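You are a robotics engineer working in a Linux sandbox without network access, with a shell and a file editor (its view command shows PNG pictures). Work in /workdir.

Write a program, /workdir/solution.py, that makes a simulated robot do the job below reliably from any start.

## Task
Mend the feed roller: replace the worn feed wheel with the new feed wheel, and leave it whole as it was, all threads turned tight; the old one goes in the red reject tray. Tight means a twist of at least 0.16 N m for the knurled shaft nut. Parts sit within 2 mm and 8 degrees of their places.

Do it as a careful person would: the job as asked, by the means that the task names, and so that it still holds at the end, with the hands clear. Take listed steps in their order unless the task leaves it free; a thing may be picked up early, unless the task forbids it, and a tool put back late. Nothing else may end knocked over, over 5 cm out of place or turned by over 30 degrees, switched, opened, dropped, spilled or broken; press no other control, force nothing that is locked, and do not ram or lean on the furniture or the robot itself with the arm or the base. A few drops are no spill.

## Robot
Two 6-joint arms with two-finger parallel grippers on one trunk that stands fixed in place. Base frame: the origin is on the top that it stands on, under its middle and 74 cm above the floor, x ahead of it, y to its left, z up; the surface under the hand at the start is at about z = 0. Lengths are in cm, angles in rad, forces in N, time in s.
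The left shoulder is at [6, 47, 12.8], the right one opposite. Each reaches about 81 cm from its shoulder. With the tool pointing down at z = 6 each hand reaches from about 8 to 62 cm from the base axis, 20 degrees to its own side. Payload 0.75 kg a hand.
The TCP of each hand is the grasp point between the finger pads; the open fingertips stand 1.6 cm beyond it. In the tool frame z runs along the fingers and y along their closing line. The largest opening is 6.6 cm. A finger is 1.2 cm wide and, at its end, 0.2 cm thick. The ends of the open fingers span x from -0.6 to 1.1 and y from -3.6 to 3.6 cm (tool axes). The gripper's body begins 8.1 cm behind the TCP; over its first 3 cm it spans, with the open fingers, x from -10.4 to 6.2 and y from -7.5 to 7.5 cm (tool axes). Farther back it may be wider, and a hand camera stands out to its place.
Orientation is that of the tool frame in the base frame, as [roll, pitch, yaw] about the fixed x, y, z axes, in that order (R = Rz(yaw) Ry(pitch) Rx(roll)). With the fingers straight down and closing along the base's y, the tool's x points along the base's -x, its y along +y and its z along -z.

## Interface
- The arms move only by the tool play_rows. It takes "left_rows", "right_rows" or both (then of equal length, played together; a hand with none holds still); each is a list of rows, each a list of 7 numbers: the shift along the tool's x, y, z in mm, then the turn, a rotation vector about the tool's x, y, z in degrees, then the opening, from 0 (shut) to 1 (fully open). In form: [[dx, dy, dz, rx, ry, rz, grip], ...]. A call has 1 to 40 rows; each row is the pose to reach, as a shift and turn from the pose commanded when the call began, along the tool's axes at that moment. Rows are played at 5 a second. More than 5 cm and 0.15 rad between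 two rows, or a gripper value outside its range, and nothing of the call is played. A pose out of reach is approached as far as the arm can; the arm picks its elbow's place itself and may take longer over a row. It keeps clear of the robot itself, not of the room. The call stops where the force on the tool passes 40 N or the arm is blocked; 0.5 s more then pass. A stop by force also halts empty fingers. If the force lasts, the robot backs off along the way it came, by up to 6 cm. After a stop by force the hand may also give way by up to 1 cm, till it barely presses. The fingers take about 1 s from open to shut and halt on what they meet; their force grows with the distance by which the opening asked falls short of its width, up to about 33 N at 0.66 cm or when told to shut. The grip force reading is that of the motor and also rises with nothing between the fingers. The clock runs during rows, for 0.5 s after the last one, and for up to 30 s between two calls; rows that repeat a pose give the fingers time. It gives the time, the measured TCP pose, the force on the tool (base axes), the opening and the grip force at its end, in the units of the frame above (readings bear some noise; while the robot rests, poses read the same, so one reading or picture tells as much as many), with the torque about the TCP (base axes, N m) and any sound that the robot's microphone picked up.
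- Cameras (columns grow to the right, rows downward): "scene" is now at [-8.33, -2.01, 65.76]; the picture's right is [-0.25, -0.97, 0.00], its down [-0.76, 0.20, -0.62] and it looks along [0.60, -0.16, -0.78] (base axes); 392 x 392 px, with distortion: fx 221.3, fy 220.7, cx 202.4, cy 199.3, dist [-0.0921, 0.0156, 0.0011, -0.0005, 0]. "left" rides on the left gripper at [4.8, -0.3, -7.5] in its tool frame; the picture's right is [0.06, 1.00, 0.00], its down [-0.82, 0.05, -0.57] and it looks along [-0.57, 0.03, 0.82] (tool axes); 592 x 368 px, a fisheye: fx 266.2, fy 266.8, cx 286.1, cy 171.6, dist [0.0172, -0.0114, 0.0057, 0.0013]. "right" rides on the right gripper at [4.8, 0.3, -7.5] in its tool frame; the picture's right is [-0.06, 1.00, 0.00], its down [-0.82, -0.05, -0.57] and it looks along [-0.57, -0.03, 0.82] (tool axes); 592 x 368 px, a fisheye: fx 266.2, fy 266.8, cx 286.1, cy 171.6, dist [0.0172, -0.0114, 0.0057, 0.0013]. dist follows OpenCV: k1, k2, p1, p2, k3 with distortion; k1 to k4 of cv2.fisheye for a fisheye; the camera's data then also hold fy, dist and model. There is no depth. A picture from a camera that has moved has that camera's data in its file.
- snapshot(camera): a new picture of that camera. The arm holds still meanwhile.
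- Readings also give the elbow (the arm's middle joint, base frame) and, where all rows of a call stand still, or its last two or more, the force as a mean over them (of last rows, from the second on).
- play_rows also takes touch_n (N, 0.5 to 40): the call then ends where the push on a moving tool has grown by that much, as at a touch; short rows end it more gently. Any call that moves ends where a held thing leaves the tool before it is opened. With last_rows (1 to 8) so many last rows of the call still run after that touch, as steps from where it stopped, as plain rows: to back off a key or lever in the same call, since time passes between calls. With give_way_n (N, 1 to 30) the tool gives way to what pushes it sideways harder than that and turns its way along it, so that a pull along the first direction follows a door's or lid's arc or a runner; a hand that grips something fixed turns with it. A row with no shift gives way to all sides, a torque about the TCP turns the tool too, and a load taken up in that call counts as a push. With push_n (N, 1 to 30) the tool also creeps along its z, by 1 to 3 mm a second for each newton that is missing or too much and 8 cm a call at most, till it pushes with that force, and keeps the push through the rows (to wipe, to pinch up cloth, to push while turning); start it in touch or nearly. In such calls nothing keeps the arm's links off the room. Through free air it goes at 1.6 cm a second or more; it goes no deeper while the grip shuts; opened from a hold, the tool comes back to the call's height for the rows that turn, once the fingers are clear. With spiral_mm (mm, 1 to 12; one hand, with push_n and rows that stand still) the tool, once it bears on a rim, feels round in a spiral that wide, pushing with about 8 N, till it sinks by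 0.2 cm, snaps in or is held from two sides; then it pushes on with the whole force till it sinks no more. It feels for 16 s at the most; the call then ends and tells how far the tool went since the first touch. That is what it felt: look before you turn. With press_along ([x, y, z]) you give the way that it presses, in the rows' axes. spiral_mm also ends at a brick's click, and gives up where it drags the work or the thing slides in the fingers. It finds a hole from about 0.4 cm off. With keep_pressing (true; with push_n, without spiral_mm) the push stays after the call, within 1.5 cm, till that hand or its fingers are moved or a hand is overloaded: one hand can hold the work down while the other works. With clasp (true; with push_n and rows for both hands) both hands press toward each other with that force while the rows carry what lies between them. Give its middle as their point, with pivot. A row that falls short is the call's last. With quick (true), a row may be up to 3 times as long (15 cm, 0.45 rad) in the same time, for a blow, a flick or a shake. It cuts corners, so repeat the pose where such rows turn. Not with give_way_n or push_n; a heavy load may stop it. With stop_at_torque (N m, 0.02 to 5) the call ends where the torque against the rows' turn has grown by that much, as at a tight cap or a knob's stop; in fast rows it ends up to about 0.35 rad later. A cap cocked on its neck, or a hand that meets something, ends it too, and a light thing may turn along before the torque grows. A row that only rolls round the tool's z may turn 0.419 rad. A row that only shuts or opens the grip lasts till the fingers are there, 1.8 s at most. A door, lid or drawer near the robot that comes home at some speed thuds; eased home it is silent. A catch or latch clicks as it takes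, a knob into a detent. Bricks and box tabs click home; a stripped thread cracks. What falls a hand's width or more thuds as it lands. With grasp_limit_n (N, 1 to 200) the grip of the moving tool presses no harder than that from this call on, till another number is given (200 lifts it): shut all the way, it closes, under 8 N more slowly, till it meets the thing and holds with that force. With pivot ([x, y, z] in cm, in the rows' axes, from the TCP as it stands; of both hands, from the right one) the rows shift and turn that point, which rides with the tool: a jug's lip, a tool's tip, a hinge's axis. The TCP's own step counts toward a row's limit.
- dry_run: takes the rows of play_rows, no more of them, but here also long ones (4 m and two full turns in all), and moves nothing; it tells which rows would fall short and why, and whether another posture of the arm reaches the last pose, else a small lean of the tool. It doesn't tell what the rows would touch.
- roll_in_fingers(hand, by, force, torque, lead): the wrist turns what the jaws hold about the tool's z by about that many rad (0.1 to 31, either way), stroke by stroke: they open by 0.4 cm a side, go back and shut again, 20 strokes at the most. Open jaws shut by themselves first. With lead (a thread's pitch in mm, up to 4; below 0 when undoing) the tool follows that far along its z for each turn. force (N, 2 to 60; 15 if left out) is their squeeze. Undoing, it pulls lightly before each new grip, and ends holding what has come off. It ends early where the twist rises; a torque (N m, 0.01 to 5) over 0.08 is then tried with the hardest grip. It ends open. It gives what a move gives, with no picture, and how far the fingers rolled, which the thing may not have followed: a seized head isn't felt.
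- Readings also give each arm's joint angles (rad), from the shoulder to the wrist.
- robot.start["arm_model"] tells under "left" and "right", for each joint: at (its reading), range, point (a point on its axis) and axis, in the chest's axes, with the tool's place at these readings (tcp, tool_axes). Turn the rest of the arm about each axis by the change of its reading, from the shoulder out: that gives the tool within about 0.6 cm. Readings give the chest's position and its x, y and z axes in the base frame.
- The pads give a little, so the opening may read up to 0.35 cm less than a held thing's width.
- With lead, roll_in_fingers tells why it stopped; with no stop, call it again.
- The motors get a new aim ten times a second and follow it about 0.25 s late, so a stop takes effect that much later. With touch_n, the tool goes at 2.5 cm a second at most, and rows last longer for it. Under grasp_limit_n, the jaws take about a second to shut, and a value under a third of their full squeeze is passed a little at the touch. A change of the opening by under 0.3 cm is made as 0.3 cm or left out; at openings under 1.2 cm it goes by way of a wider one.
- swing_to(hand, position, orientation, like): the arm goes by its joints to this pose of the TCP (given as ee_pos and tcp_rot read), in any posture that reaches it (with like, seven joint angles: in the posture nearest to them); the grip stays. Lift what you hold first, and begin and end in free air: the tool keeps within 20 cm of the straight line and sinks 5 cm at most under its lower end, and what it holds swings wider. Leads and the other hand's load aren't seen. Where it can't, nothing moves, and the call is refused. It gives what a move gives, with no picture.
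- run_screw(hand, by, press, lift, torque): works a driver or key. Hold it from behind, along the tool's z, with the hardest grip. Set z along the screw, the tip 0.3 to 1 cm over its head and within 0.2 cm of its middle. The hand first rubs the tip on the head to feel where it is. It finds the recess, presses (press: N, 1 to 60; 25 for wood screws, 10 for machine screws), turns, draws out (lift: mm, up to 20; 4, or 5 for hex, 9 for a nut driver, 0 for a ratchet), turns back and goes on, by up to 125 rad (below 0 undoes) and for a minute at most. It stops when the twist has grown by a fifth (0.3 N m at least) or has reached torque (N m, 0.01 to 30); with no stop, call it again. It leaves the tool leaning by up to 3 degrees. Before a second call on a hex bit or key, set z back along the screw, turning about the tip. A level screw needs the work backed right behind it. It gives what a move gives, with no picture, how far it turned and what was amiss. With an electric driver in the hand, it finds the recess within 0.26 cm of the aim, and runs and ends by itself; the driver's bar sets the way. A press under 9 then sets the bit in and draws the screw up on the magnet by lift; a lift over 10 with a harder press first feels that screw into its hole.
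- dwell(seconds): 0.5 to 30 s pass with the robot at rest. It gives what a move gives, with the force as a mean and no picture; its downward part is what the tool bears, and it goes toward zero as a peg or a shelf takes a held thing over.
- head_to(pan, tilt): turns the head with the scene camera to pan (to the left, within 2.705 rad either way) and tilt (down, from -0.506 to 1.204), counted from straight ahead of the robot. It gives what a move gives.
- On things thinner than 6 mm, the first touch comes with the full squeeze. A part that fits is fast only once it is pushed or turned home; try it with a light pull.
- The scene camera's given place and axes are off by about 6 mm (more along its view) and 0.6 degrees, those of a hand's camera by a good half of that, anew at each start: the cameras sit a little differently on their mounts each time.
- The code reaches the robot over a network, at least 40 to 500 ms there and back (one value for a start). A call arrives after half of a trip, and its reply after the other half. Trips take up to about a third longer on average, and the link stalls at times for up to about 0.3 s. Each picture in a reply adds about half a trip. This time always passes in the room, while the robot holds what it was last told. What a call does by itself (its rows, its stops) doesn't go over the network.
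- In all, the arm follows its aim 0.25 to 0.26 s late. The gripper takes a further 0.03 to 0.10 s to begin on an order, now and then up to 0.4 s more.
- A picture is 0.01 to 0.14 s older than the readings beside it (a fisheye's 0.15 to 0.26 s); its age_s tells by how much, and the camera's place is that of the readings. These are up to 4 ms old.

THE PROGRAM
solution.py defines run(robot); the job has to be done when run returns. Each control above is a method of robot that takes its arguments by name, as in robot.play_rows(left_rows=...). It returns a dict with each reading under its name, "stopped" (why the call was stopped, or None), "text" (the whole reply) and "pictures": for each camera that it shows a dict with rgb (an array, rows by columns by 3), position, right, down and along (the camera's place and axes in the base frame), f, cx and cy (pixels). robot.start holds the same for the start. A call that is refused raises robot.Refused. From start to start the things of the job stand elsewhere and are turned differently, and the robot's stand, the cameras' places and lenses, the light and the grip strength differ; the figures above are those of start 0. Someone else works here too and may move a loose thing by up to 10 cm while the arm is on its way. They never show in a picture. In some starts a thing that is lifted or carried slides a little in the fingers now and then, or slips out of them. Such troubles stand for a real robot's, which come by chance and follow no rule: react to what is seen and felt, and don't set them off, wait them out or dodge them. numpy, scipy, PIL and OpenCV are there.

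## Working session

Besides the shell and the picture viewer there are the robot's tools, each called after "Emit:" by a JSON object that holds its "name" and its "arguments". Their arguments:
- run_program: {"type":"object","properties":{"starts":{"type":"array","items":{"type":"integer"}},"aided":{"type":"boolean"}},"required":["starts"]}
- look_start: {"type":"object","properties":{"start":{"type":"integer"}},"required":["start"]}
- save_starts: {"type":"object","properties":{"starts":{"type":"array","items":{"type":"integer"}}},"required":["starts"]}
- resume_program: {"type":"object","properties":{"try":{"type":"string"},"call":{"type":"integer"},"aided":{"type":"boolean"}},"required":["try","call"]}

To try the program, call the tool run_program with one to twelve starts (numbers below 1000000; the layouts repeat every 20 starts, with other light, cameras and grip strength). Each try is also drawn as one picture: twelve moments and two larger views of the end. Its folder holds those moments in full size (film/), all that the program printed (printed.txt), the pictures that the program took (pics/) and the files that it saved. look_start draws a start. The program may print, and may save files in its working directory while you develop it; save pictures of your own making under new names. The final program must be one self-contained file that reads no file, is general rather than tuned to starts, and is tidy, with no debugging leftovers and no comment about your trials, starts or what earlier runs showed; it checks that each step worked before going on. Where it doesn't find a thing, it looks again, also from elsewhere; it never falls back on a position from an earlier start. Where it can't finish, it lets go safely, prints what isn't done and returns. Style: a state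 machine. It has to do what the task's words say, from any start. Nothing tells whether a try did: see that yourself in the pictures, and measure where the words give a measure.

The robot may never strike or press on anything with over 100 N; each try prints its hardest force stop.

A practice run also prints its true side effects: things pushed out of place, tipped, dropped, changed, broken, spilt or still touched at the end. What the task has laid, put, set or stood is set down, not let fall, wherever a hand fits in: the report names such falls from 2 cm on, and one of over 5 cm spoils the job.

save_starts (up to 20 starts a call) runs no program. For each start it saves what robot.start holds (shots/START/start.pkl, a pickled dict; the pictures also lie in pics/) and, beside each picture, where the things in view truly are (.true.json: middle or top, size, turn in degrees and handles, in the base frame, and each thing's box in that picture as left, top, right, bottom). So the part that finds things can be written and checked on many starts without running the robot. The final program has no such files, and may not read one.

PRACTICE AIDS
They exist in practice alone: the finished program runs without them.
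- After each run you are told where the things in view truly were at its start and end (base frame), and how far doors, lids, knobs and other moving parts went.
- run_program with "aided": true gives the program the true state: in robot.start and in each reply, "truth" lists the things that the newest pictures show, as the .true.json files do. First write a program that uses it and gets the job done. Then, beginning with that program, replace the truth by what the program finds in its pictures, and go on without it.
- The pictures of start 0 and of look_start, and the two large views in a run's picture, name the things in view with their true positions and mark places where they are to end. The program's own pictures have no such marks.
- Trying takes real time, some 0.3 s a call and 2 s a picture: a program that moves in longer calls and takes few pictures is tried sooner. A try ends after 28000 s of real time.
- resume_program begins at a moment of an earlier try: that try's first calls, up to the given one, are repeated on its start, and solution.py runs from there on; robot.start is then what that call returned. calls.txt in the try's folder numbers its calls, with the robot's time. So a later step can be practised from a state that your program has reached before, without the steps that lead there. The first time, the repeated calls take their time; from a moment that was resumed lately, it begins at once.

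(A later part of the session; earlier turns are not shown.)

```bash
cd /workdir; cat src/c_*.py
```

```text
# ---------------------------------------------------------------- the things of the job


@dataclass
class Zone:
    """A ring at some height of a thing that shows a paint, or that does not."""
    paint: str
    height: float
    inner: np.ndarray
    outer: np.ndarray
    wanted: bool = True


@dataclass(eq=False)
class Kind:
    """A sort of thing, modelled about its middle."""
    name: str
    solids: list
    zones: list
    width: float = 0.0          # across the place where it is gripped
    tips: float = 0.0           # height of the gripping fingertips above its foot
    key: np.ndarray = None      # the bore, where that has to line up with the shaft
    period: float = 0.0         # the turn after which it fits the shaft again
    repeat: float = 0.0         # the turn from one of its teeth to the next
    round: bool = True

    @property
    def half(self):
        return max(solid.top for solid in self.solids)

    @property
    def radius(self):
        return max(solid.outline.max() for solid in self.solids)

    def height_at(self, tilt):
        """How high its middle is above what it stands on, when it is tilted."""
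        return self.solids[0].outline.max() * math.sin(tilt) + self.half * math.cos(tilt)

    def likeness(self, picture, seen):
        """How well the colours agree with a pose in the camera's frame: the face's paint, and no bare bench."""
        face, side = self.zones[0], np.sign(inv(seen)[2, 3])
        points = circuit((face.inner + face.outer) / 2, side * face.height)[::15]
        covered = 1 - picture.paint_at("wood", apply(seen, self.solids[0].rims(0.82)))
        return min(1.0, 1.5 * picture.paint_at(face.paint, apply(seen, points))) * covered**2


def ring(paint, height, inner, outer, wanted=True):
    return Zone(paint, height, disc(inner), disc(outer), wanted)


def toothed(count, root, tip, first):
    flank = np.clip((1 - abs(wrap(ANGLES - first, 2 * math.pi / count)) * count / math.pi) / 0.84, 0, 1)
    return root + (tip - root) * flank**2.1


HEXAGON = polygon([0.89] * 6, rad(30))
DOUBLE_D = np.minimum(disc(0.81), polygon([9, 0.6, 9, 0.6]))
HUB = Solid(disc(1.71), -1.2, 1.2, "any", counts=(40, 0))

WHEEL = Kind("feed wheel", [Solid(disc(2.495), -1.12, 1.12, "orange", disc(1.71), 0.12, (64, 0)), HUB],
             [ring("orange", 1.2, 1.85, 2.3), ring("grey", 1.2, 1.15, 1.6), ring("orange", 0, 3.4, 4, False)],
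             width=5.0, tips=0.75, key=HEXAGON, period=rad(60))
WORN_WHEEL = Kind("worn feed wheel", [Solid(disc(2.45), -1.13, 1.13, "brown", disc(1.71), counts=(0, 0)), HUB],
                  [ring("brown", 1.2, 1.85, 2.25), ring("grey", 1.2, 1.15, 1.6)], width=4.9, tips=0.9)
SPACER = Kind("spacer", [Solid(disc(1.5), -0.8, 0.8, "dark", disc(1.06), 0.08, (48, 16))],
              [ring("black", 0.8, 1.1, 1.45), ring("black", 0, 2.1, 2.6, False), ring("grey", 0.8, 0.7, 1.0, False)],
              width=3.0, tips=0.45)
BEARING = Kind("bearing", [Solid(disc(1.75), -0.55, 0.55, "any", disc(1.5), counts=(0, 0)),
                           Solid(disc(1.5), -0.55, 0.55, "dark", disc(1.04), counts=(48, 36)),
                           Solid(disc(1.04), -0.55, 0.55, "any", disc(0.78), counts=(0, 0))],
               [ring("black", 0.55, 1.12, 1.42), ring("black", 0.55, 1.6, 2.2, False),
                ring("wood", 0.55, 0.8, 1.7, False), ring("black", 0.55, 0.75, 0.95, False)],
               width=3.5, tips=0.2)
SPROCKET = Kind("sprocket", [Solid(toothed(14, 2.33, 2.76, rad(2.2)), -0.8, -0.35, "dark", DOUBLE_D, counts=(150, 0)),
                             Solid(disc(1.5), -0.35, 0.8, "dark", DOUBLE_D, counts=(0, 0))],
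                [ring("black", 0, 1.1, 2.1), ring("black", -0.6, 3.1, 3.6, False)],
                width=3.0, tips=0.75, key=DOUBLE_D, period=math.pi, repeat=2 * math.pi / 14)
NUT = Kind("nut", [Solid(disc(1.5), -0.7, 0.7, "any", disc(0.51), 0.075, (48, 16))],
           [ring("gold", 0.7, 0.7, 1.3), ring("gold", 0, 2.1, 2.6, False)], width=3.0, tips=0.4)

TRAY_SIDES = polygon([5.0, 6.5, 5.0, 6.5])
TRAY_WALLS = Solid(TRAY_SIDES, -1.5, 1.5, "red", TRAY_SIDES - 0.6, counts=(0, 0))
TRAY_FLOOR = 0.4
TRAY = Kind("reject tray", [Solid(TRAY_SIDES, -1.5, 1.5, "red", counts=(80, 0))],
            [Zone("red", 1.5, disc(0), TRAY_SIDES - 0.5), Zone("red", 0, TRAY_SIDES + 1.5, TRAY_SIDES + 3, False)],
            round=False)

# The roller, about the foot of its shaft: the fixed pieces, and the parts with the heights of their middles.
BASE = [Solid(polygon([3.95, 4.45, 3.95, 4.45]), 0, 1.2, "blue", rounding=0.2, counts=(64, 0)),
        Solid(polygon([1.175, 6.665, 1.175, 6.665]), 0, 0.83, "blue", rounding=0.05, counts=(80, 0))]
SHAFT = [Solid(disc(2.3), 1.2, 3.3, "blue", counts=(0, 0)),
         Solid(disc(1.75), 3.3, 4.4, "grey", counts=(0, 0)),
         Solid(disc(0.9), 4.4, 14.7, "grey", counts=(0, 0)),
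         Solid(disc(0.72), 14.7, 17.45, "grey", counts=(0, 0)),
         Solid(disc(0.4), 17.45, 18.4, "grey", counts=(0, 0))]
STACK = [(WHEEL, 5.6), (SPACER, 7.6), (WHEEL, 9.6), (SPACER, 11.6), (WHEEL, 13.6), (BEARING, 15.4),
         (SPROCKET, 16.8), (NUT, 18.3)]
ROLLER_ZONES = [ring("blue", 1.2, 2.8, 3.8), ring("wood", 9.6, 0, 1.8, False), ring("black", 16.4, 0, 2.4)]
SHAFT_TOP = 18.4
STEPS = (17.45, 15.85, 14.75)       # where the shaft widens: to its flats, to round and to hexagonal
PITCH = 0.15


def only(paints, solids):
    """The edges of these solids that bound one of these paints."""
    def edges(eye):
        points, normals, found = visible_edges(solids, eye)
        keep = np.isin(found, paints)
        return points[keep], normals[keep], found[keep]
    return edges


def fit_thing(picture, kind, guess, spread, reaches=(8, 5, 3, 2, 2), others=()):
    """Fits a thing near a guessed pose in the camera's frame; the other solids are given in its own."""
    turns = np.linspace(-0.5, 0.5, 5)[1:] * kind.repeat if kind.repeat else [0.0]
    spread = (*spread, 0.2 if kind.repeat or not kind.round else 0.01)
    fits = [fit_edges(picture, lambda eye: visible_edges(kind.solids, eye, others),
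                      guess @ upright(0, 0, 0, turn), spread, reaches) for turn in turns]
    return max(fits, key=lambda fit: fit.count)


def keyed(picture, kind, seen):
    """A pose in the camera's frame, turned about its axis to the way the bore is seen to lie."""
    if kind.key is None:
        return seen
    turns = np.arange(0, kind.period - 1e-6, kind.repeat or rad(1))
    rim, tangents = trace(kind.key, 60)
    strength = []
    for turn in turns:
        frame = seen @ upright(0, 0, kind.half, turn)
        pixels = picture.project(apply(frame, rim))
        along = unit(picture.project(apply(frame, rim + 0.01 * tangents)) - pixels)
        strength.append(np.tanh(picture.edge_strength("any", pixels, along[:, ::-1] * (1, -1), np.zeros(1))).mean())
    if kind.repeat:
        turn = turns[np.argmax(strength)]
    else:
        peak = np.maximum(np.array(strength) - np.percentile(strength, 70), 0) ** 2
        turn = np.angle((peak * np.exp(2j * math.pi * turns / kind.period)).sum()) * kind.period / (2 * math.pi)
    return seen @ upright(0, 0, 0, wrap(turn, kind.period))


def fit_flat(picture, kind, guess):
    """Fits a thing that lies flat near a guessed pose in the base frame."""
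    seen = inv(picture.camera) @ guess
    spread = (0.6, 0.6, 0.004 * norm(seen[:3, 3]) + 0.05, 0.008, 0.008)
    return fit_thing(picture, kind, seen, spread, (10, 7, 4, 3, 2, 2))


def fit_tilted(picture, kind, point, floor):
    """Fits a part that leans or stands on its edge where the picture shows a point."""
    fits = []
    for tilt in np.radians([25, 55, 90]):
        middle = picture.on_ray(point, floor + kind.height_at(tilt))
        for toward in np.radians(np.arange(0, 180 if tilt > 1.5 else 360, 45)):
            guess = pose(middle, (tilt * math.cos(toward), tilt * math.sin(toward), 0))
            fit = fit_thing(picture, kind, inv(picture.camera) @ guess, (0.8, 0.8, 0.8, 0.3, 0.3), (12, 8, 5, 3, 2))
            place = picture.camera @ fit.pose
            if -0.6 < place[2, 3] - floor - kind.height_at(tilt_of(place)) < 1.8:
                fits.append(fit)
    return fits


# ---------------------------------------------------------------- the bench

CELL = 0.25
CORNER = np.array([0.0, -70.0])
GRID = CORNER + CELL * np.stack(np.meshgrid(np.arange(300), np.arange(380), indexing="ij"), -1)


def bench_pixels(picture, height, every=1):
    """Where the picture shows the bench's cells, taken at a height."""
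    cells = GRID[::every, ::every]
    return picture.project(apply(inv(picture.camera), np.dstack([cells, np.full(cells.shape[:2], height)])))


def spot(picture, zones, height, yaws=(0.0,), least=0.2, most=4):
    """The likeliest poses of a thing whose middle is at this height, best first."""
    scores = np.ones((len(yaws), *GRID.shape[:2]), np.float32)
    for zone in zones:
        pixels = bench_pixels(picture, height + zone.height)
        seen = np.float32(picture.shows(pixels))
        shown = sample(picture.maps[zone.paint], pixels)
        shown = (shown if zone.wanted else 1 - shown) * seen
        span = CELL * np.arange(-int(zone.outer.max() / CELL), int(zone.outer.max() / CELL) + 1)
        radius, direction = np.hypot(span[:, None], span), np.arctan2(span, span[:, None])
        for score, yaw in zip(scores, yaws):
            index = np.rint(wrap(direction - yaw) * 360 / math.pi).astype(int)
            kernel = np.float32((radius >= zone.inner[index]) & (radius <= zone.outer[index]))
            kernel /= kernel.sum()
            covered = cv2.filter2D(seen, -1, kernel, borderType=cv2.BORDER_CONSTANT)
            matched = cv2.filter2D(shown, -1, kernel, borderType=cv2.BORDER_CONSTANT)
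            score *= matched / np.maximum(covered, 0.6 if zone.wanted else 0.3)
    best, places = scores.max(0), []
    while len(places) < most and best.max() > least:
        cell = np.unravel_index(best.argmax(), best.shape)
        places.append(upright(*GRID[cell], height, yaws[scores[:, cell[0], cell[1]].argmax()]))
        best[norm(GRID - GRID[cell], axis=-1) < 3] = 0
    return places


def spot_flat(picture, kind):
    return spot(picture, kind.zones, kind.half, (0.0,) if kind.round else np.radians(np.arange(0, 180, 15)))


class Bench:
    """How high things may stand on the bench: a place is known free where wood was seen behind it."""
    LEVELS = (24, 20, 16, 13, 10, 8, 6, 4.5, 3, 1.5, 0)
    UNSEEN = 28.0
    MARGINS = (0.0, 0.5, 1.0, 1.5, 2.0)

    def __init__(self):
        self.cells = GRID[::2, ::2]
        self.heights = np.full(self.cells.shape[:2], self.UNSEEN, np.float32)

    def carve(self, picture):
        bare = cv2.erode(cv2.medianBlur(picture.maps["wood"], 5), np.ones((3, 3)))
        for level in self.LEVELS:
            if level < picture.camera[2, 3] - 6:
                pixels = bench_pixels(picture, level, 2)
                free = picture.shows(pixels) & (sample(bare, pixels) > 0.6)
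                self.heights[free] = np.minimum(self.heights[free], level)

    def showing(self, things, gone=()):
        """A copy on which known things take the place of what was seen about them; those gone leave none."""
        other = copy.deepcopy(self)
        for place, solids in (*things, *gone):
            other.heights[encloses(place, np.max([solid.outline for solid in solids], 0) + 1, self.cells)] = 0
        for place, solids in things:
            for solid in solids:
                covered = encloses(place, solid.outline, self.cells) & ~encloses(place, solid.bore, self.cells)
                other.heights[covered] = np.maximum(other.heights[covered], place[2, 3] + solid.top)
        return other

    def gauge(self):
        """A function that tells how far points stay clear, up to the widest margin."""
        grown = np.array([cv2.dilate(self.heights, cv2.getStructuringElement(cv2.MORPH_ELLIPSE, (2 * k + 1,) * 2))
                          for k in range(len(self.MARGINS))])
        grown = np.where(grown > 0, grown + np.minimum(self.MARGINS, 1.0)[:, None, None], -1)

        def room(points):
            row, column = np.clip(np.rint((points[:, :2] - CORNER) / (2 * CELL)).astype(int),
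                                  0, np.array(self.heights.shape) - 1).T
            touching = (points[:, 2] < grown[:, row, column]).sum(1)
            if touching[0]:
                return -math.inf
            return 0.5 * (touching[1:] == 0).sum() - 0.4 * math.tanh(touching.sum() / 200)
        return room
```

```bash
cd /workdir; cat src/d_*.py
```

```text
# ---------------------------------------------------------------- the arm and its hand

DOWN = np.diag([-1.0, 1.0, -1.0, 1.0])
TIP = 1.6               # the fingertips' end along the tool's z
PAD = 0.2               # where the pads hold a part best, along the tool's x
FULL_OPENING = 6.6
MOUNT = pose((4.785, 0.31, -7.42), (-0.4695, -0.4975, 1.5755))

# A finger's straight edges as its camera sees them, from the pad's plane: two ends and the outer side.
FINGER_EDGES = np.array([[(-0.13, 0, TIP), (-1.5, 0.38, -2), (0, -1, 0)],
                         [(-0.13, 0, TIP), (0.82, 0, TIP), (0, -1, 0)],
                         [(0.82, 0.27, TIP), (1.35, 1.36, -1), (1, 0, 1)]])


def hand_pose(point, yaw, lean=0.0):
    """The tool's pose with the TCP at a point, the camera behind it and the fingers leaning ahead."""
    return upright(*point, yaw) @ pose(turn=(0, -lean, 0)) @ DOWN


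def finger_edges(width):
    points, tangents, sides = [], [], []
    for mirror in np.array([(1, 1, 1), (1, -1, 1)]):
        for (first, last, side), shares in zip(FINGER_EDGES, ((0.08, 1, 12), (0.2, 0.8, 5), (0.08, 1, 10))):
            for share in np.linspace(*shares):
                points.append((first + share * (last - first) + (0, width / 2, 0)) * mirror)
                tangents.append((last - first) * mirror)
                sides.append(side * mirror)
    points = np.array(points)

    def edges(eye):
        normals = unit(np.cross(tangents, points - eye))
        return points, normals * np.sign((normals * sides).sum(1))[:, None], np.full(len(points), "dark")
    return edges


def hide_fingers(picture, mount, width):
    inner, outer = FINGER_EDGES[0], FINGER_EDGES[2]
    line = np.vstack([inner[0] + np.linspace(2.4, 0, 12)[:, None] * (inner[1] - inner[0]),
                      outer[0] + np.linspace(0, 1.6, 8)[:, None] * (outer[1] - outer[0]),
                      [(2.6, 3.5, -3.6), (2.6, 6.5, -3.6), (-3, 9, -7)]]) + (0, width / 2, 0)
    mask = np.zeros(picture.hidden.shape, np.uint8)
    for mirror in (1, -1):
        cv2.fillPoly(mask, [np.int32(picture.project(apply(inv(mount), line * (1, mirror, 1))))], 1)
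    picture.hidden = np.float32(cv2.dilate(mask, np.ones((7, 7))))


def hand_points(width):
    """Points over the undersides of the fingers, the camera and the gripper's body, in the tool's frame."""
    def sheet(x0, x1, y0, y1, z):
        x, y = np.meshgrid(np.linspace(x0, x1, int(x1 - x0) + 2), np.linspace(y0, y1, int(y1 - y0) + 2))
        points = np.stack([x.ravel(), y.ravel(), np.full(x.size, z)], 1)
        return np.vstack([points, points * (1, -1, 1)])
    half = width / 2
    return np.vstack([sheet(-0.6, 1.1, half, half + 0.5, TIP), sheet(-1, 1.3, half, half + 1.2, 0.2),
                      sheet(-1.8, 2, half, half + 2.5, -1.5), sheet(-2.8, 2.8, half, half + 4.2, -3.8),
                      sheet(3.5, 7, 0, 2.5, -6), sheet(-10.4, 6.2, 0, 7.5, -8.1), sheet(-4, 6.2, 0, 4, -15)])


class Kinematics:
    """The right arm's six moving joints."""
    MOVING = [0, 1, 3, 4, 5, 6]

    def __init__(self, start):
        model = start["arm_model"]["right"]
        chest = pose(start["chest position"], Rotation.from_matrix(np.transpose(start["chest axes"])).as_rotvec())
        self.home = np.array(model["at"])[self.MOVING]
        self.limits = np.array(model["range"])[self.MOVING]
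        self.points = apply(chest, model["point"])[self.MOVING]
        self.axes = unit(np.array(model["axis"]) @ chest[:3, :3].T)[self.MOVING]
        self.tool = chest @ pose(model["tcp"], Rotation.from_matrix(np.transpose(model["tool_axes"])).as_rotvec())
        self.shoulder = self.points[1]
        self.span = norm(self.points[2] - self.points[1]) + norm(self.points[4] - self.points[2])
        self.wrist = apply(inv(self.tool), self.points[4])

    def chain(self, joints):
        """The tool's pose, and each joint's place and axis."""
        frame, points, axes = np.eye(4), [], []
        for point, axis, angle in zip(self.points, self.axes, joints - self.home):
            points.append(apply(frame, point))
            axes.append(frame[:3, :3] @ axis)
            turn = pose(turn=axis * angle)
            turn[:3, 3] = point - turn[:3, :3] @ point
            frame = frame @ turn
        return frame @ self.tool, np.array(points), np.array(axes)

    def forward(self, joints):
        return self.chain(joints)[0]

    def inverse(self, target, joints):
        joints = np.array(joints, float)
        for _ in range(25):
            tool, points, axes = self.chain(joints)
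            error = np.r_[target[:3, 3] - tool[:3, 3], Rotation.from_matrix(target[:3, :3] @ tool[:3, :3].T).as_rotvec()]
            change = np.linalg.solve(np.vstack([np.cross(axes, tool[:3, 3] - points).T, axes.T]), error)
            joints += change * min(1.0, 0.4 / max(abs(change).max(), 1e-9))
            if abs(change).max() < 1e-5:
                break
        return joints

    def bearing(self, point):
        """The direction from the shoulder to a point."""
        return math.atan2(point[1] - self.shoulder[1], point[0] - self.shoulder[0])

    def heading(self, tool):
        """The tool's yaw, counted within the half turns either side of the arm that the wrist allows."""
        ahead = self.bearing(apply(tool, self.wrist))
        return ahead + wrap(yaw_of(tool @ DOWN) - ahead)

    def reach(self, tool):
        """The joint angles for a pose, or None where it is not well within reach."""
        if norm(apply(tool, self.wrist) - self.shoulder) > self.span - 0.9:
            return None
        ahead = self.bearing(apply(tool, self.wrist))
        joints = self.inverse(tool, [ahead, 0, 1.3, 0, 1.8, ahead - self.heading(tool)])
        within = (joints > self.limits[:, 0] + 0.07) & (joints < self.limits[:, 1] - 0.07)
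        return joints if within.all() and np.allclose(self.forward(joints), tool, atol=0.01) else None


class Arm:
    """Moves the right hand to true poses: it makes up for the joints' zero errors, sag and friction."""

    def __init__(self, robot):
        self.robot = robot
        self.kinematics = Kinematics(robot.start)
        self.zeros = np.zeros(6)
        self.mount = MOUNT
        self.bench_colour = None
        self.read(robot.start)
        self.opening = min(1.0, self.width / FULL_OPENING)
        self.rebase()

    def read(self, reply):
        self.reply = reply
        self.width = reply["right_width"]
        measured = pose(reply["right_ee_pos"], Rotation.from_euler("xyz", reply["right_tcp_rot"]).as_rotvec())
        self.joints = self.kinematics.inverse(measured, np.array(reply["right_joint angles"])[Kinematics.MOVING])

    def lead(self, joints, ways):
        """How far a command has to lead the joints to move them these ways (-1 to 1; 0 holds them)."""
        lever = norm((self.kinematics.chain(joints)[1][4] - self.kinematics.shoulder)[:2])
        sag = np.array([0, 4 - 0.57 * lever, -7, 0, 0, 0])
        friction = np.array([3.2, 7.6 + 0.28 * lever, 6.4, 3, 3.4, 3.3])
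        return 1e-3 * (sag + ways * friction)

    def rebase(self):
        """After a stop the robot commands a pose of its own choice, near the measured one."""
        self.goal, self.ways, self.anchored = self.joints, np.zeros(6), False
        self.command = self.joints + 0.6 * self.lead(self.joints, self.ways)

    def anchor(self):
        """Makes the commanded pose known again, by a swing to where the hand is. It needs free air."""
        if self.anchored:
            return
        command, like = self.goal + self.lead(self.goal, self.ways), np.zeros(7)
        tool, like[Kinematics.MOVING] = self.kinematics.forward(command), command
        try:
            self.anchored = self.call("swing_to", hand="right", position=tool[:3, 3].tolist(), like=like.tolist(),
                                      orientation=Rotation.from_matrix(tool[:3, :3]).as_euler("xyz").tolist())
        except self.robot.Refused:
            return
        self.command = command if self.anchored else self.command

    def call(self, name, **arguments):
        """Returns whether the call ran to its end."""
        self.read(getattr(self.robot, name)(**arguments))
        if self.reply["stopped"]:
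            self.rebase()
        return not self.reply["stopped"]

    def tool_at(self, joints):
        return self.kinematics.forward(joints + self.zeros)

    def joints_for(self, tool, near):
        return self.kinematics.inverse(tool, near + self.zeros) - self.zeros

    @property
    def tool(self):
        return self.tool_at(self.joints)

    @property
    def aim(self):
        return self.tool_at(self.goal)

    def twist(self):
        """The torque with which the hand is turning something clockwise, from two readings."""
        first = self.reply["right_moment"][2]
        self.call("dwell", seconds=0.5)
        return (first + self.reply["right_moment"][2]) / 2

    def play(self, commands, opening=None, **options):
        """Plays rows of joint angles."""
        self.opening = self.opening if opening is None else opening
        for first in range(0, len(commands), 40):
            origin, batch = self.kinematics.forward(self.command), commands[first:first + 40]
            steps = [step_between(origin, self.kinematics.forward(joints)) for joints in batch]
            rows = [np.r_[10 * step[:3], np.degrees(step[3:]), self.opening].tolist() for step in steps]
            self.command = batch[-1].copy()
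            if not self.call("play_rows", right_rows=rows, **options):
                return False
        return True

    def between(self, first, last, stride, turn=0.11):
        """Poses along the straight way between two, turning the way round that the wrist can."""
        yaws = [self.kinematics.heading(end) for end in (first, last)]
        leans = [Rotation.from_matrix((upright(0, 0, 0, -yaw) @ end @ DOWN)[:3, :3]).as_rotvec()
                 for yaw, end in zip(yaws, (first, last))]
        ends = np.array([np.r_[end[:3, 3], yaw, lean] for end, yaw, lean in zip((first, last), yaws, leans)])
        change = ends[1] - ends[0]
        count = math.ceil(max(norm(change[:3]) / stride, norm(change[3:]) / turn, 1))
        return [upright(*at[:4]) @ pose(turn=at[4:]) @ DOWN for at in np.linspace(*ends, count + 1)[1:]]

    def move(self, *poses, stride=2.5, turn=0.11, opening=None, **options):
        """Goes through poses, `stride` a row. Each joint's command leads it by what its friction takes."""
        commands, reached = [self.command], self.joints
        for target in poses:
            for tool in self.between(self.aim, target, stride, turn):
                self.goal = self.joints_for(tool, self.goal)
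                self.ways, reached = np.clip(self.ways + (self.goal - reached) / 0.0012, -1, 1), self.goal
                command = self.goal + self.lead(self.goal, self.ways)
                step = step_between(self.kinematics.forward(commands[-1]), self.kinematics.forward(command))
                pieces = math.ceil(max(norm(step[:3]) / 4.5, norm(step[3:]) / 0.135, 1))
                commands += list(np.linspace(commands[-1], command, pieces + 1)[1:])
        return self.play(commands[1:], opening, **options)

    def settle(self, tolerance=0.1, tries=5):
        """Brings the free hand onto its goal: it nudges the joints that are astray and holds the others."""
        for _ in range(tries):
            error = step_between(self.tool, self.aim)
            if norm(error[:2]) < tolerance and abs(error[2]) < 1.5 * tolerance and norm(error[3:]) < 0.012:
                return
            short = self.goal - self.joints
            astray = abs(short) > tolerance * np.array([0.012, 0.025, 0.025, 0.025, 0.025, 0.05])
            self.ways = np.sign(short) * astray
            aim = np.where(astray, self.goal, self.joints)
            if not self.play([aim + self.lead(aim, share * self.ways) for share in (0.7, 1.0)]):
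                return

    def grip(self, opening):
        self.opening = opening
        return self.call("play_rows", right_rows=[[0, 0, 0, 0, 0, 0, opening]] * 2)

    def roll(self, angle, rate=0.35, **options):
        """Turns the last joint alone, clockwise as seen from above for a positive angle."""
        count = math.ceil(abs(angle) / rate)
        turn = np.array([0, 0, 0, 0, 0, angle])
        self.goal = self.goal + turn
        return self.play([self.command + turn * (i + 1) / count for i in range(count)], **options)

    def rest(self):
        for _ in range(6):
            before = self.joints
            self.call("dwell", seconds=0.5)
            if abs(self.joints - before).max() < 0.003:
                return

    def picture_from(self, shot):
        picture = Picture(shot, self.bench_colour)
        axes = Rotation.from_matrix(np.transpose([shot["right"], shot["down"], shot["along"]]))
        picture.joints = self.kinematics.inverse(pose(shot["position"], axes.as_rotvec()) @ inv(MOUNT), self.joints)
        picture.width = self.width
        self.bench_colour = picture.bench
        return self.placed(picture)

    def placed(self, picture):
        """Gives a picture the poses of tool and camera, as they are known by now."""
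        picture.tool = self.tool_at(picture.joints)
        picture.camera = picture.tool @ self.mount
        hide_fingers(picture, self.mount, picture.width)
        return picture

    def look(self):
        self.rest()
        return self.picture_from(self.robot.snapshot(camera="right")["pictures"]["right"])


class Calibration:
    """Finds the joints' zero errors, the camera's mount and the roller's place from sightings of
    the roller and of the fingers."""
    SPREAD = np.array([0.01, 0.015, 0.015, 0.04, 0.04, 0.04, 0.3, 0.3, 0.4, 0.006, 0.006, 0.006, 3, 3, 0.3])

    def __init__(self, arm):
        self.arm = arm
        self.values = np.zeros(15)
        self.origin = np.eye(4)
        self.sightings = []

    def roller_at(self, values):
        return self.origin @ upright(values[12], values[13], 0, values[14])

    @property
    def roller(self):
        return self.roller_at(self.values)

    def add(self, fit, joints=None):
        """Takes in a fit of the roller seen at these joint angles, or without them one of the fingers."""
        floor = (0.03, 0.03, 0.03, 0.0012, 0.0012, 0.001) if joints is not None else (0.06,) * 3 + (0.004,) * 3
        covariance = inv(fit.information + 1e-3 * np.eye(6)) + np.diag(np.square(floor))
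        self.sightings.append((joints, fit.pose, np.linalg.cholesky(inv(covariance)).T))
        self.values = least_squares(self.misfit, self.values, x_scale=self.SPREAD).x
        self.arm.zeros, self.arm.mount = self.values[:6], moved(MOUNT, self.values[6:12])

    def misfit(self, values):
        to_camera, errors = inv(moved(MOUNT, values[6:12])), [values / self.SPREAD]
        for joints, seen, weight in self.sightings:
            thing = np.eye(4)
            if joints is not None:
                thing = inv(self.arm.kinematics.forward(joints + values[:6])) @ self.roller_at(values)
            error = weight @ step_between(seen, to_camera @ thing)
            errors.append(error / (1 + error @ error / 20) ** 0.25)
        return np.concatenate(errors)
```

```bash
cd /workdir; cat src/f_job.py
```

```text
# ---------------------------------------------------------------- the job

CRUISE = 23.5           # the TCP's height at which a held part passes over the shaft


class Where(Enum):
    SHAFT = auto()
    HAND = auto()
    BENCH = auto()
    TRAY = auto()
    LOST = auto()


class State(Enum):
    FIND_ROLLER = auto()
    CALIBRATE = auto()
    SURVEY = auto()
    CHOOSE = auto()
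    SEARCH = auto()
    UNSCREW = auto()
    TAKE_OFF = auto()
    PARK = auto()
    DISCARD = auto()
    FETCH = auto()
    PUT_ON = auto()
    SCREW_ON = auto()
    INSPECT = auto()
    WITHDRAW = auto()
    DONE = auto()


class Stuck(Exception):
    """The job cannot go on."""


class Slipped(Exception):
    """The held part has left the fingers."""


@dataclass(eq=False)
class Part:
    kind: Kind
    seat: float             # the height of its middle on the shaft
    where: Where
    place: np.ndarray = None


class Job:
    def __init__(self, robot):
        self.arm = Arm(robot)
        self.calibration = Calibration(self.arm)
        self.bench = Bench()
        self.stack = [Part(kind, seat, Where.SHAFT) for kind, seat in STACK]
        self.worn = None
        self.tray = None
        self.part = None        # the part being dealt with
        self.hold = None        # its pose in the tool's frame while it is held
        self.pictures = [self.arm.picture_from(robot.start["pictures"]["right"])]
        self.state = State.FIND_ROLLER

    def run(self):
        while self.state is not State.DONE:
            self.state = self.step()

    def step(self):
        try:
            return getattr(self, self.state.name.lower())()
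        except Slipped:
            self.part.place, self.part.where, self.hold = self.arm.tool @ self.hold, Where.LOST, None
            self.arm.grip(1.0)
            return State.SEARCH

    # ------------------------------------------------------------ what is known

    @property
    def roller(self):
        return self.calibration.roller

    @property
    def parts(self):
        return self.stack + [self.worn] * (self.worn is not None)

    def roller_solids(self):
        return STAND + [solid.raised(part.seat) for part in self.parts if part.where is Where.SHAFT
                        for solid in part.kind.solids]

    def on_shaft(self, height, yaw=0.0):
        return self.roller @ upright(0, 0, height, yaw)

    def look(self):
        picture = self.arm.look()
        self.check_held()
        self.bench.carve(picture)
        return picture

    def surroundings(self):
        """The bench with the known things on it."""
        bench = self.bench.showing(self.roller, self.roller_solids())
        if self.tray is not None:
            bench = bench.showing(self.tray, TRAY.solids)
        for part in self.parts:
            if part.where is Where.BENCH and part.place is not None:
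                bench = bench.showing(part.place, part.kind.solids)
        return bench

    # ------------------------------------------------------------ seeing

    def sight_roller(self, picture, reaches):
        """Fits the roller in a picture and takes the fit into the calibration."""
        guess, spread = inv(picture.camera) @ self.roller, np.array([1, 1, 1, 0.03, 0.03, 0.04]) * reaches[0] / 16
        fit = fit_edges(picture, only(("blue", "orange"), self.roller_solids()), guess, spread, reaches)
        fit = fit_edges(picture, only(("blue", "orange", "any"), self.roller_solids()), guess, spread, (2, 2), fit.pose)
        dev('sight', picture, fit, guess)
        if fit.support > 0.4 and fit.count > 30:
            self.calibration.add(fit, picture.joints)
            self.arm.placed(picture)
            return True
        return False

    def sight_fingers(self, picture):
        bare = copy.copy(picture)
        bare.hidden = 0 * picture.hidden
        fit = fit_edges(bare, finger_edges(picture.width), inv(self.arm.mount), (0.35, 0.35, 0.45, 0.006, 0.006, 0.006),
                        (24, 20, 14, 8, 5, 3, 2))
        if fit.support > 0.75:
            self.calibration.add(fit)
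            self.arm.placed(picture)

    def fit_lying(self, picture, kind, guess):
        """The pose of a thing that lies flat near a guessed one, or None."""
        distance = norm(guess[:3, 3] - picture.camera[:3, 3])
        fit = fit_part(picture, kind, inv(picture.camera) @ guess, (0.6, 0.6, 0.004 * distance + 0.05, 0.008, 0.008),
                       (10, 7, 4, 3, 2, 2))
        dev('lying', picture, fit, kind)
        if fit.support < 0.45 or fit.count < 18:
            return None
        found = picture.camera @ fit.pose
        return upright(*found[:3, 3], yaw_of(found))

    def find_lying(self, picture, kind, level=0.0):
        """The poses of all things of a kind that a picture shows lying flat."""
        yaws = np.arange(0, math.pi, rad(15)) if kind is TRAY else (0.0,)
        found = [self.fit_lying(picture, kind, guess) for _, guess in spot(picture, kind.zones, level + kind.half, yaws)]
        return [place for place in found if place is not None]

    def measure_hold(self, picture):
        """Finds the part's pose in the fingers anew."""
        kind = self.part.kind
        fit = fit_part(picture, kind, inv(self.arm.mount) @ self.hold, (0.3, 0.3, 0.3, 0.03, 0.03))
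        dev('hold', picture, fit, kind)
        if fit.support > 0.5:
            self.hold = self.arm.mount @ fit.pose
        return fit.support > 0.5

    # ------------------------------------------------------------ moving

    def move(self, *poses, **options):
        done = self.arm.move(*poses, **options)
        self.check_held()
        return done

    def check_held(self):
        if self.hold is not None and self.arm.width < self.part.kind.width - 0.6:
            raise Slipped

    def overhead(self, tool, height=CRUISE):
        """The pose at a height over another, drawn toward the shoulder as far as reach demands."""
        raised = shifted(tool, max(0.0, height - tool[2, 3]) * UP)
        inward = unit((self.arm.kinematics.shoulder - tool[:3, 3]) * (1, 1, 0))
        for _ in range(25):
            if self.arm.kinematics.reach(raised) is not None:
                break
            raised = shifted(raised, inward)
        return raised

    def travel(self, target, opening=None, **options):
        """Goes up, across and down to a pose."""
        rise = self.overhead(self.arm.tool_at(self.arm.goal))
        if not self.arm.anchored and self.move(rise):
            self.arm.anchor()
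        if not self.move(rise, self.overhead(target), target, opening=opening, **options):
            raise Stuck("the arm was stopped on its way: " + str(self.arm.reply["stopped"]))

    def room(self, gauge, tool, width):
        """How far hand and forearm stay clear at a pose and on their way down to it."""
        if self.arm.kinematics.reach(tool) is None:
            return -math.inf
        top, hand, points = self.overhead(tool), hand_points(width), []
        for share in (0.0, 0.33, 0.66, 1.0) if norm(top[:2, 3] - tool[:2, 3]) > 0.1 else (0.0,):
            points.append(apply(shifted(tool, share * (top - tool)[:3, 3]), hand))
        elbow, wrist = self.arm.kinematics.chain(self.arm.kinematics.reach(tool))[1][[2, 4]]
        side = unit(np.cross(elbow - wrist, UP))
        points.append([wrist + share * (elbow - wrist) + across * side - 3.2 * UP
                       for share in np.linspace(0, 0.6, 16) for across in np.linspace(-3, 3, 7)])
        return gauge(np.vstack(points))

    def grasp_at(self, kind, place, yaw, lean=0.0):
        tips = place[:3, 3] + (kind.tips - kind.half + 0.6 * math.sin(lean)) * UP
        return hand_pose(tips, yaw, lean) @ pose((0, 0, -TIP))

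    def opening_for(self, kind):
        return min(1.0, (kind.width + 1.6) / FULL_OPENING)

    def plan_grasp(self, kind, place, bench):
        """The yaw and lean with which the hand has the most room about a part."""
        gauge, ahead = bench.gauge(), self.arm.kinematics.bearing(place[:3, 3])
        width, best = self.opening_for(kind) * FULL_OPENING, (-math.inf, 0.0, 0.0)
        for lean in np.radians([0, 10, 20, 30]):
            for turn in np.radians(np.arange(-150, 151, 15)):
                cost = 0.25 * abs(turn) + 3 * lean
                if 2 - cost > best[0] and (lean == 0 or abs(turn) < 1.1):
                    room = self.room(gauge, self.grasp_at(kind, place, ahead + turn, lean), width)
                    best = max(best, (room - cost, ahead + turn, lean))
        dev('plan', kind.name, best)
        if best[0] < -1.5:
            raise Stuck(f"the hand has no room to take the {kind.name}")
        return best[1:]

    def close_on(self, place):
        """Shuts the fingers, and tells whether they hold the part."""
        kind = self.part.kind
        self.arm.grip(0.0)
        if abs(self.arm.width - kind.width + 0.12) > 0.3:
            return False
        self.hold = inv(self.arm.tool) @ place
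        self.part.where = Where.HAND
        return True

    def release(self, where, opening=None):
        self.part.place = self.arm.tool @ self.hold
        self.part.where, self.hold = where, None
        self.arm.grip(opening or self.opening_for(self.part.kind))

    def carrying(self, place):
        """The tool's pose that brings the held part to a place."""
        return place @ inv(self.hold)

    def held_at(self, point, heading):
        """The upright pose of the held part at a point, when the hand has this yaw."""
        place = upright(*point)
        return upright(*point, heading - yaw_of(self.carrying(place) @ DOWN))

    # ------------------------------------------------------------ states

    def overview_poses(self, rounds):
        shoulder = self.arm.kinematics.shoulder
        views = [(30, 35, -75, 0), (30, 55, 75, 0), (22, 45, 0, 0), (41, 45, 0, 5),
                 (38, 20, 0, 0), (38, 68, 0, 0), (42, 35, -60, 0), (42, 55, 60, 0)]
        return [hand_pose((shoulder[0] + radius * math.cos(rad(bearing)), shoulder[1] + radius * math.sin(rad(bearing)), 32),
                          rad(bearing + turn), rad(lean)) for radius, bearing, turn, lean in views[4 * rounds:4 * rounds + 4]]

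    def find_roller(self):
        """Looks over the bench, and finds the roller in the picture that shows it best."""
        self.sight_fingers(self.pictures[0])
        edges = only(("blue", "orange"), self.roller_solids())
        for rounds in range(2):
            for view in self.overview_poses(rounds):
                self.travel(view, opening=1.0)
                self.pictures.append(self.arm.look())
                self.sight_fingers(self.pictures[-1])
            fits = [(fit_edges(picture, edges, inv(picture.camera) @ place @ upright(0, 0, 0, yaw),
                               (1.5, 1.5, 1.5, 0.05, 0.05, 0.2), (14, 10, 6, 4, 2, 2)), picture)
                    for picture in self.pictures for _, place in spot(picture, ROLLER_ZONES, 0, least=0.1, most=2)
                    for yaw in np.radians(np.arange(-90, 90, 30))]
            fits = [(fit, picture) for fit, picture in fits if fit.support > 0.4 and fit.count > 35]
            if fits:
                fit, picture = max(fits, key=lambda entry: entry[0].count * entry[0].support)
                found = picture.camera @ fit.pose
                self.calibration.origin = upright(*found[:2, 3], 0, wrap(yaw_of(found), math.pi))
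                fit.pose = fit.pose @ upright(0, 0, 0, yaw_of(self.calibration.origin) - yaw_of(found))
                self.calibration.add(fit, picture.joints)
                return State.CALIBRATE
        raise Stuck("the feed roller was not found")

    def calibrate(self):
        """Sights the roller from several sides, and sees which of its wheels is the worn one."""
        ahead, seen = self.arm.kinematics.bearing(self.roller[:3, 3]), []
        for back, height, turn in [(7, 26, 55), (8, 19, 0), (3, 27, 0), (7, 24, -85), (9, 18, -45), (7, 26, -45), (2, 24, -35)]:
            yaw = ahead + rad(turn)
            point = self.roller[:3, 3] + (-back * math.cos(yaw), -back * math.sin(yaw), height)
            self.travel(hand_pose(point, yaw))
            picture = self.arm.look()
            self.pictures.append(picture)
            if self.sight_roller(picture, (24, 16, 10, 6, 3, 2) if len(seen) < 3 else (10, 6, 3, 2)):
                seen.append(picture)
        if len(seen) < 5:
            raise Stuck("the feed roller could not be measured")
        wheels = [part for part in self.stack if part.kind is WHEEL]
        orange = [np.mean([self.tread_shown(picture, part.seat, "orange") for picture in seen]) for part in wheels]
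        dev('orange', orange)
        place = wheels[int(np.argmin(orange))]
        if min(orange) > 0.5 * np.median(orange):
            raise Stuck("no wheel on the roller looks worn")
        self.worn = Part(WORN_WHEEL, place.seat, Where.SHAFT)
        place.where = Where.BENCH
        return State.SURVEY

    def tread_shown(self, picture, seat, paint):
        """How much of a paint the near side of a wheel's seat shows."""
        eye = self.arm.placed(picture).camera[:3, 3] - self.roller[:3, 3]
        around = math.atan2(eye[1], eye[0]) + np.linspace(-0.6, 0.6, 9)
        points = self.roller[:3, 3] + np.stack([2.45 * np.cos(around), 2.45 * np.sin(around), np.full(9, seat - 0.2)], 1)
        return sample(picture.maps[paint], picture.project(apply(inv(picture.camera), points))[None]).mean()

    def survey(self):
        """Maps the bench, and finds the new wheel and the tray."""
        spare = next(part for part in self.stack if part.where is Where.BENCH)
        for picture in self.pictures:
            self.bench.carve(self.arm.placed(picture))
            if spare.place is None:
                spare.place = next(iter(self.find_lying(picture, WHEEL)), None)
            if self.tray is None:
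                self.tray = next(iter(self.find_lying(picture, TRAY)), None)
        self.pictures = []
        dev('survey', spare.place, self.tray)
        if spare.place is None or self.tray is None:
            raise Stuck("the new wheel or the tray was not found")
        return State.CHOOSE

    def choose(self):
        """Picks the next part to deal with."""
        if self.worn.where is Where.BENCH:
            self.part = self.worn
            return State.FETCH
        if self.worn.where is Where.SHAFT:
            self.part = max((part for part in self.parts if part.where is Where.SHAFT), key=lambda part: part.seat)
            return State.UNSCREW if self.part.kind is NUT else State.TAKE_OFF
        self.part = next((part for part in self.stack if part.where is not Where.SHAFT), None)
        return State.INSPECT if self.part is None else State.FETCH

    def search(self):
        part = self.part
        point = np.r_[part.place[:2, 3], 14]
        self.travel(hand_pose(point, self.arm.kinematics.bearing(point)))
        found = self.find_lying(self.look(), part.kind)
        if not found:
            raise Stuck("lost")
        part.place, part.where = min(found, key=lambda place: norm(place[:2, 3] - point[:2])), Where.BENCH
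        return State.CHOOSE

    def nut_grasp(self, height, turn):
        """The pose that has the nut on the wrist's axis, with the wrist turned from its middle."""
        point = self.roller[:3, 3] + (height - NUT.half + NUT.tips + TIP) * UP
        return hand_pose(point, self.arm.kinematics.bearing(point) + turn)

    def follows_pull(self):
        """Pulls lightly at the held nut, and tells whether it comes along."""
        arm, before = self.arm, self.arm.tool
        for lift, least in ((0.6, 0.1), (0.5, 0.4)):
            self.move(shifted(arm.tool_at(arm.goal), lift * UP), stride=0.2)
            dev('pull', (arm.tool - before)[:3, 3])
            if arm.tool[2, 3] - before[2, 3] < least:
                self.move(before, stride=0.4)
                return False
        return True

    def unscrew(self):
        """Undoes the nut stroke by stroke, till it follows a light pull."""
        arm, height, stroke = self.arm, self.part.seat, 5.0
        self.travel(shifted(self.nut_grasp(height, -stroke / 2), 2.5 * UP), opening=self.opening_for(NUT))
        for strokes in range(1, 13):
            self.move(self.nut_grasp(height, -stroke / 2), stride=0.6)
            arm.settle(0.1)
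            if not self.close_on(self.on_shaft(height)):
                raise Stuck("the nut could not be gripped")
            arm.roll(-stroke, rate=0.3)
            dev('stroke', strokes)
            height = min(height + PITCH * stroke / (2 * math.pi), SHAFT_TOP + NUT.half)
            if height > SHAFT_TOP + NUT.half - 0.05 and self.follows_pull():
                self.move(shifted(arm.tool_at(arm.goal), 1.5 * UP), stride=0.5)
                return State.PARK
            self.release(Where.SHAFT)
            arm.roll(stroke, rate=0.4)
        raise Stuck("the nut did not come off")

    def take_off(self):
        """Lifts the topmost part off the shaft."""
        part, kind = self.part, self.part.kind
        place = self.on_shaft(part.seat)
        grasp = self.grasp_at(kind, place, self.arm.kinematics.bearing(place[:3, 3]) - rad(40))
        self.travel(shifted(grasp, (SHAFT_TOP + TIP + 1.5 - grasp[2, 3]) * UP), opening=self.opening_for(kind))
        self.move(grasp, stride=0.8)
        self.arm.settle(0.08)
        if not self.close_on(place):
            raise Stuck(f"the {kind.name} could not be gripped")
        picture = self.look()
        self.measure_hold(picture)
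        if not self.move(shifted(grasp, (SHAFT_TOP + 1 + kind.half - part.seat) * UP), stride=0.5):
            raise Stuck(f"the {kind.name} did not come off")
        return State.DISCARD if part is self.worn else State.PARK

    def plan_parking(self):
        """A free place near the roller where the hand can set the part down and take it up again."""
        kind, bench = self.part.kind, self.surroundings()
        gauge, shoulder = bench.gauge(), self.arm.kinematics.shoulder
        clear = ndimage.distance_transform_edt(bench.heights < 1) * 2 * CELL
        reach = norm(bench.cells - shoulder[:2], axis=-1)
        cost = norm(bench.cells - self.roller[:2, 3], axis=-1) + 4 * np.maximum(0, 6.5 - clear)
        cost[(clear < 4) | (reach < 22) | (reach > 50)] = math.inf
        cost[1::3], cost[2::3], cost[:, 1::3], cost[:, 2::3] = (math.inf,) * 4
        for index in np.argsort(cost, axis=None)[:min(200, np.isfinite(cost).sum())]:
            point = (*bench.cells.reshape(-1, 2)[index], kind.half)
            for turn in np.radians([0, -30, 30, -60, 60]):
                place = self.held_at(point, self.arm.kinematics.bearing(point) + turn)
                if self.room(gauge, self.carrying(place), self.opening_for(kind) * FULL_OPENING) >= 1.9:
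                    return place
        raise Stuck(f"there is no free place for the {kind.name}")

    def set_down(self, tool):
        """Lowers the held part till it stands."""
        self.move(shifted(tool, 1.2 * UP), stride=1.2)
        self.move(shifted(tool, -0.2 * UP), stride=0.3, touch_n=20.0)
        dev('set', (self.arm.tool - tool)[:3, 3])

    def park(self):
        """Sets the held part down on a free place of the bench."""
        part = self.part
        place = self.plan_parking()
        self.travel(shifted(self.carrying(place), 7 * UP))
        self.measure_hold(self.look())
        place = self.held_at(place[:3, 3], yaw_of(self.arm.tool @ DOWN))
        self.set_down(self.carrying(place))
        self.release(Where.BENCH)
        self.move(shifted(self.arm.tool_at(self.arm.goal), 6 * UP), stride=1.5)
        found = self.fit_lying(self.look(), part.kind, upright(*part.place[:2, 3], part.kind.half, yaw_of(part.place)))
        part.place = part.place if found is None else found
        return State.CHOOSE

    def plan_discard(self):
        """The tool's pose that stands the worn wheel on the tray's floor, as level as reach allows."""
        bench = self.surroundings().without(self.tray, TRAY_SIDES - 0.5)
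        gauge, best = bench.gauge(), (-math.inf, None)
        for lean in np.radians([0, 8, 16, 22, 28, 34, 40]):
            for along in (0, -1.5, 1.5):
                point = apply(self.tray, (0, along, 0))
                for turn in np.radians([0, -20, 20, -40, 40, -60, 60, -90, 90]):
                    cost = 2.5 * lean + 0.2 * abs(turn) + 0.1 * abs(along)
                    if 2 - cost <= best[0]:
                        continue
                    tool = hand_pose(point, self.arm.kinematics.bearing(point) + turn, lean)
                    wheel = tool @ self.hold
                    lowest = WORN_WHEEL.radius * math.sin(tilt_of(wheel)) + WORN_WHEEL.half * math.cos(tilt_of(wheel))
                    tool = shifted(tool, np.r_[point[:2], TRAY_FLOOR + lowest] - wheel[:3, 3])
                    room = self.room(gauge, tool, WORN_WHEEL.width + 0.8)
                    if room - cost > best[0]:
                        best = (room - cost, tool)
        dev('plan', 'tray', best)
        if best[0] < -2.5:
            raise Stuck("the hand cannot get into the tray")
        return best[1]

    def discard(self):
        """Sets the worn wheel down in the tray."""
        tool = self.plan_discard()
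        self.travel(self.overhead(tool, tool[2, 3] + 9))
        picture = self.look()
        found = self.fit_lying(picture, TRAY, self.tray)
        self.move(shifted(tool, 4 * UP))
        self.set_down(tool)
        self.release(Where.TRAY, (WORN_WHEEL.width + 0.8) / FULL_OPENING)
        self.move(shifted(tool, 4 * UP), self.overhead(tool, tool[2, 3] + 9), stride=1.5)
        dev('tray', self.find_lying(self.look(), WORN_WHEEL, TRAY_FLOOR))
        return State.CHOOSE

    def fetch(self):
        """Takes the next part up from the bench."""
        part, kind = self.part, self.part.kind
        yaw, lean = self.plan_grasp(kind, part.place, self.surroundings().without(part.place, disc(kind.radius + 1)))
        grasp = self.grasp_at(kind, part.place, yaw, lean)
        self.travel(self.overhead(grasp, grasp[2, 3] + 6), opening=self.opening_for(kind))
        found = self.fit_lying(self.look(), kind, part.place)
        if found is None:
            raise Stuck(f"the {kind.name} is gone")
        part.place = found
        grasp = self.grasp_at(kind, part.place, yaw, lean)
        self.move(shifted(grasp, 3 * UP), grasp, stride=0.8)
        self.arm.settle(0.08)
        if not self.close_on(part.place):
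            raise Stuck(f"the {kind.name} could not be gripped")
        self.move(shifted(grasp, 3 * UP), stride=1.0)
        self.measure_hold(self.look())
        return State.SCREW_ON if kind is NUT else State.DISCARD if part is self.worn else State.PUT_ON

    def lined_up(self, height):
        """The held part's pose on the shaft's axis, turned so that it fits and the hand looks at the shaft well."""
        point, period = self.on_shaft(height)[:3, 3], self.part.kind.period
        place = self.held_at(point, self.arm.kinematics.bearing(point) - rad(25))
        return place @ upright(0, 0, 0, wrap(yaw_of(self.roller) - yaw_of(place), period) if period else 0)

    def foot(self):
        """The height of the held part's underside."""
        return (self.arm.tool @ self.hold)[2, 3] - self.part.kind.half

    def pass_step(self, place, level):
        """Lowers the held part past a step of the shaft; where it bears on it, it feels round for the way in."""
        def at(x=0.0, y=0.0, yaw=0.0):
            return self.carrying(shifted(place, (x, y, level - 0.55 + self.part.kind.half)) @ upright(0, 0, 0, yaw))
        self.move(at(), stride=0.3)
        dev('step', level)
        for radius, twist in ((0.35, rad(5)), (0.5, rad(9))):
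            for rows in np.arange(1, 37).reshape(3, 12):
                if self.foot() < level - 0.27:
                    return True
                widths = radius * np.sqrt(rows / 36)
                self.move(*map(at, widths * np.cos(0.9 * rows), widths * np.sin(0.9 * rows),
                               twist * np.sin(rows * math.pi / 2)))
                dev('  felt')
        return self.foot() < level - 0.27

    def put_on(self):
        """Lowers the held part down the shaft onto its seat."""
        part, kind, arm = self.part, self.part.kind, self.arm
        self.travel(self.carrying(self.lined_up(SHAFT_TOP + 1.5 + kind.half)))
        picture = self.look()
        self.measure_hold(picture)
        self.sight_roller(picture, (4, 3, 2))
        place = self.lined_up(0)
        self.move(self.carrying(shifted(place, (SHAFT_TOP + 0.6 + kind.half) * UP)), stride=0.4)
        for level in (SHOULDER, HEX_TOP):
            if level > part.seat and not self.pass_step(place, level):
                self.look()
                raise Stuck(f"the {kind.name} does not go on")
        self.move(self.carrying(shifted(place, (part.seat - 0.25) * UP)), stride=0.35)
        dev('seat')
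        self.measure_hold(self.look())
        self.release(Where.SHAFT)
        self.move(self.overhead(arm.tool_at(arm.goal)), stride=1.2)
        return State.CHOOSE

    def screw_on(self):
        arm, stroke = self.arm, 5.0
        point = self.on_shaft(0)[:3, 3]
        heading = arm.kinematics.bearing(point) + stroke / 2
        self.travel(self.carrying(self.held_at(point + (SHAFT_TOP + 1.5 + NUT.half) * UP, heading)))
        self.measure_hold(self.look())
        place = self.held_at(point + (SHAFT_TOP + NUT.half) * UP, heading)
        self.move(self.carrying(shifted(place, 0.4 * UP)), stride=0.3)
        arm.settle(0.07)
        dev('over')
        self.move(self.carrying(shifted(place, -0.3 * UP)), stride=0.2)
        dev('press')
        for turn in (1, 2, 3, 4, 5):
            self.move(*[self.carrying(shifted(place, -0.3 * UP) @ upright(0, 0, 0, -turn + k / 8)) for k in range(7, -1, -1)], turn=0.13)
            dev('turned', turn)
        if self.follows_pull():
            raise Stuck("not caught")
        height = SHAFT_TOP + NUT.half - PITCH * stroke / (2 * math.pi)
        for strokes in range(9):
            self.release(Where.SHAFT)
            arm.roll(-stroke, rate=0.4)
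            self.move(self.nut_grasp(height, stroke / 2), stride=0.6)
            arm.settle(0.1)
            if not self.close_on(self.on_shaft(height)):
                raise Stuck("the nut could not be gripped")
            done = arm.roll(stroke, rate=0.2, stop_at_torque=0.12)
            dev('stroke', strokes, arm.reply['stopped'])
            height -= PITCH * stroke / (2 * math.pi)
            if not done:
                break
        for k in range(6):
            arm.roll(0.06, rate=0.03)
            dev('tighten', arm.joints[5])
            if abs(arm.reply["right_moment"][2]) > 0.3:
                break
        self.release(Where.SHAFT)
        self.move(self.overhead(arm.tool_at(arm.goal)), stride=1.2)
        return State.DONE


def run(robot):
    Job(robot).run()
```

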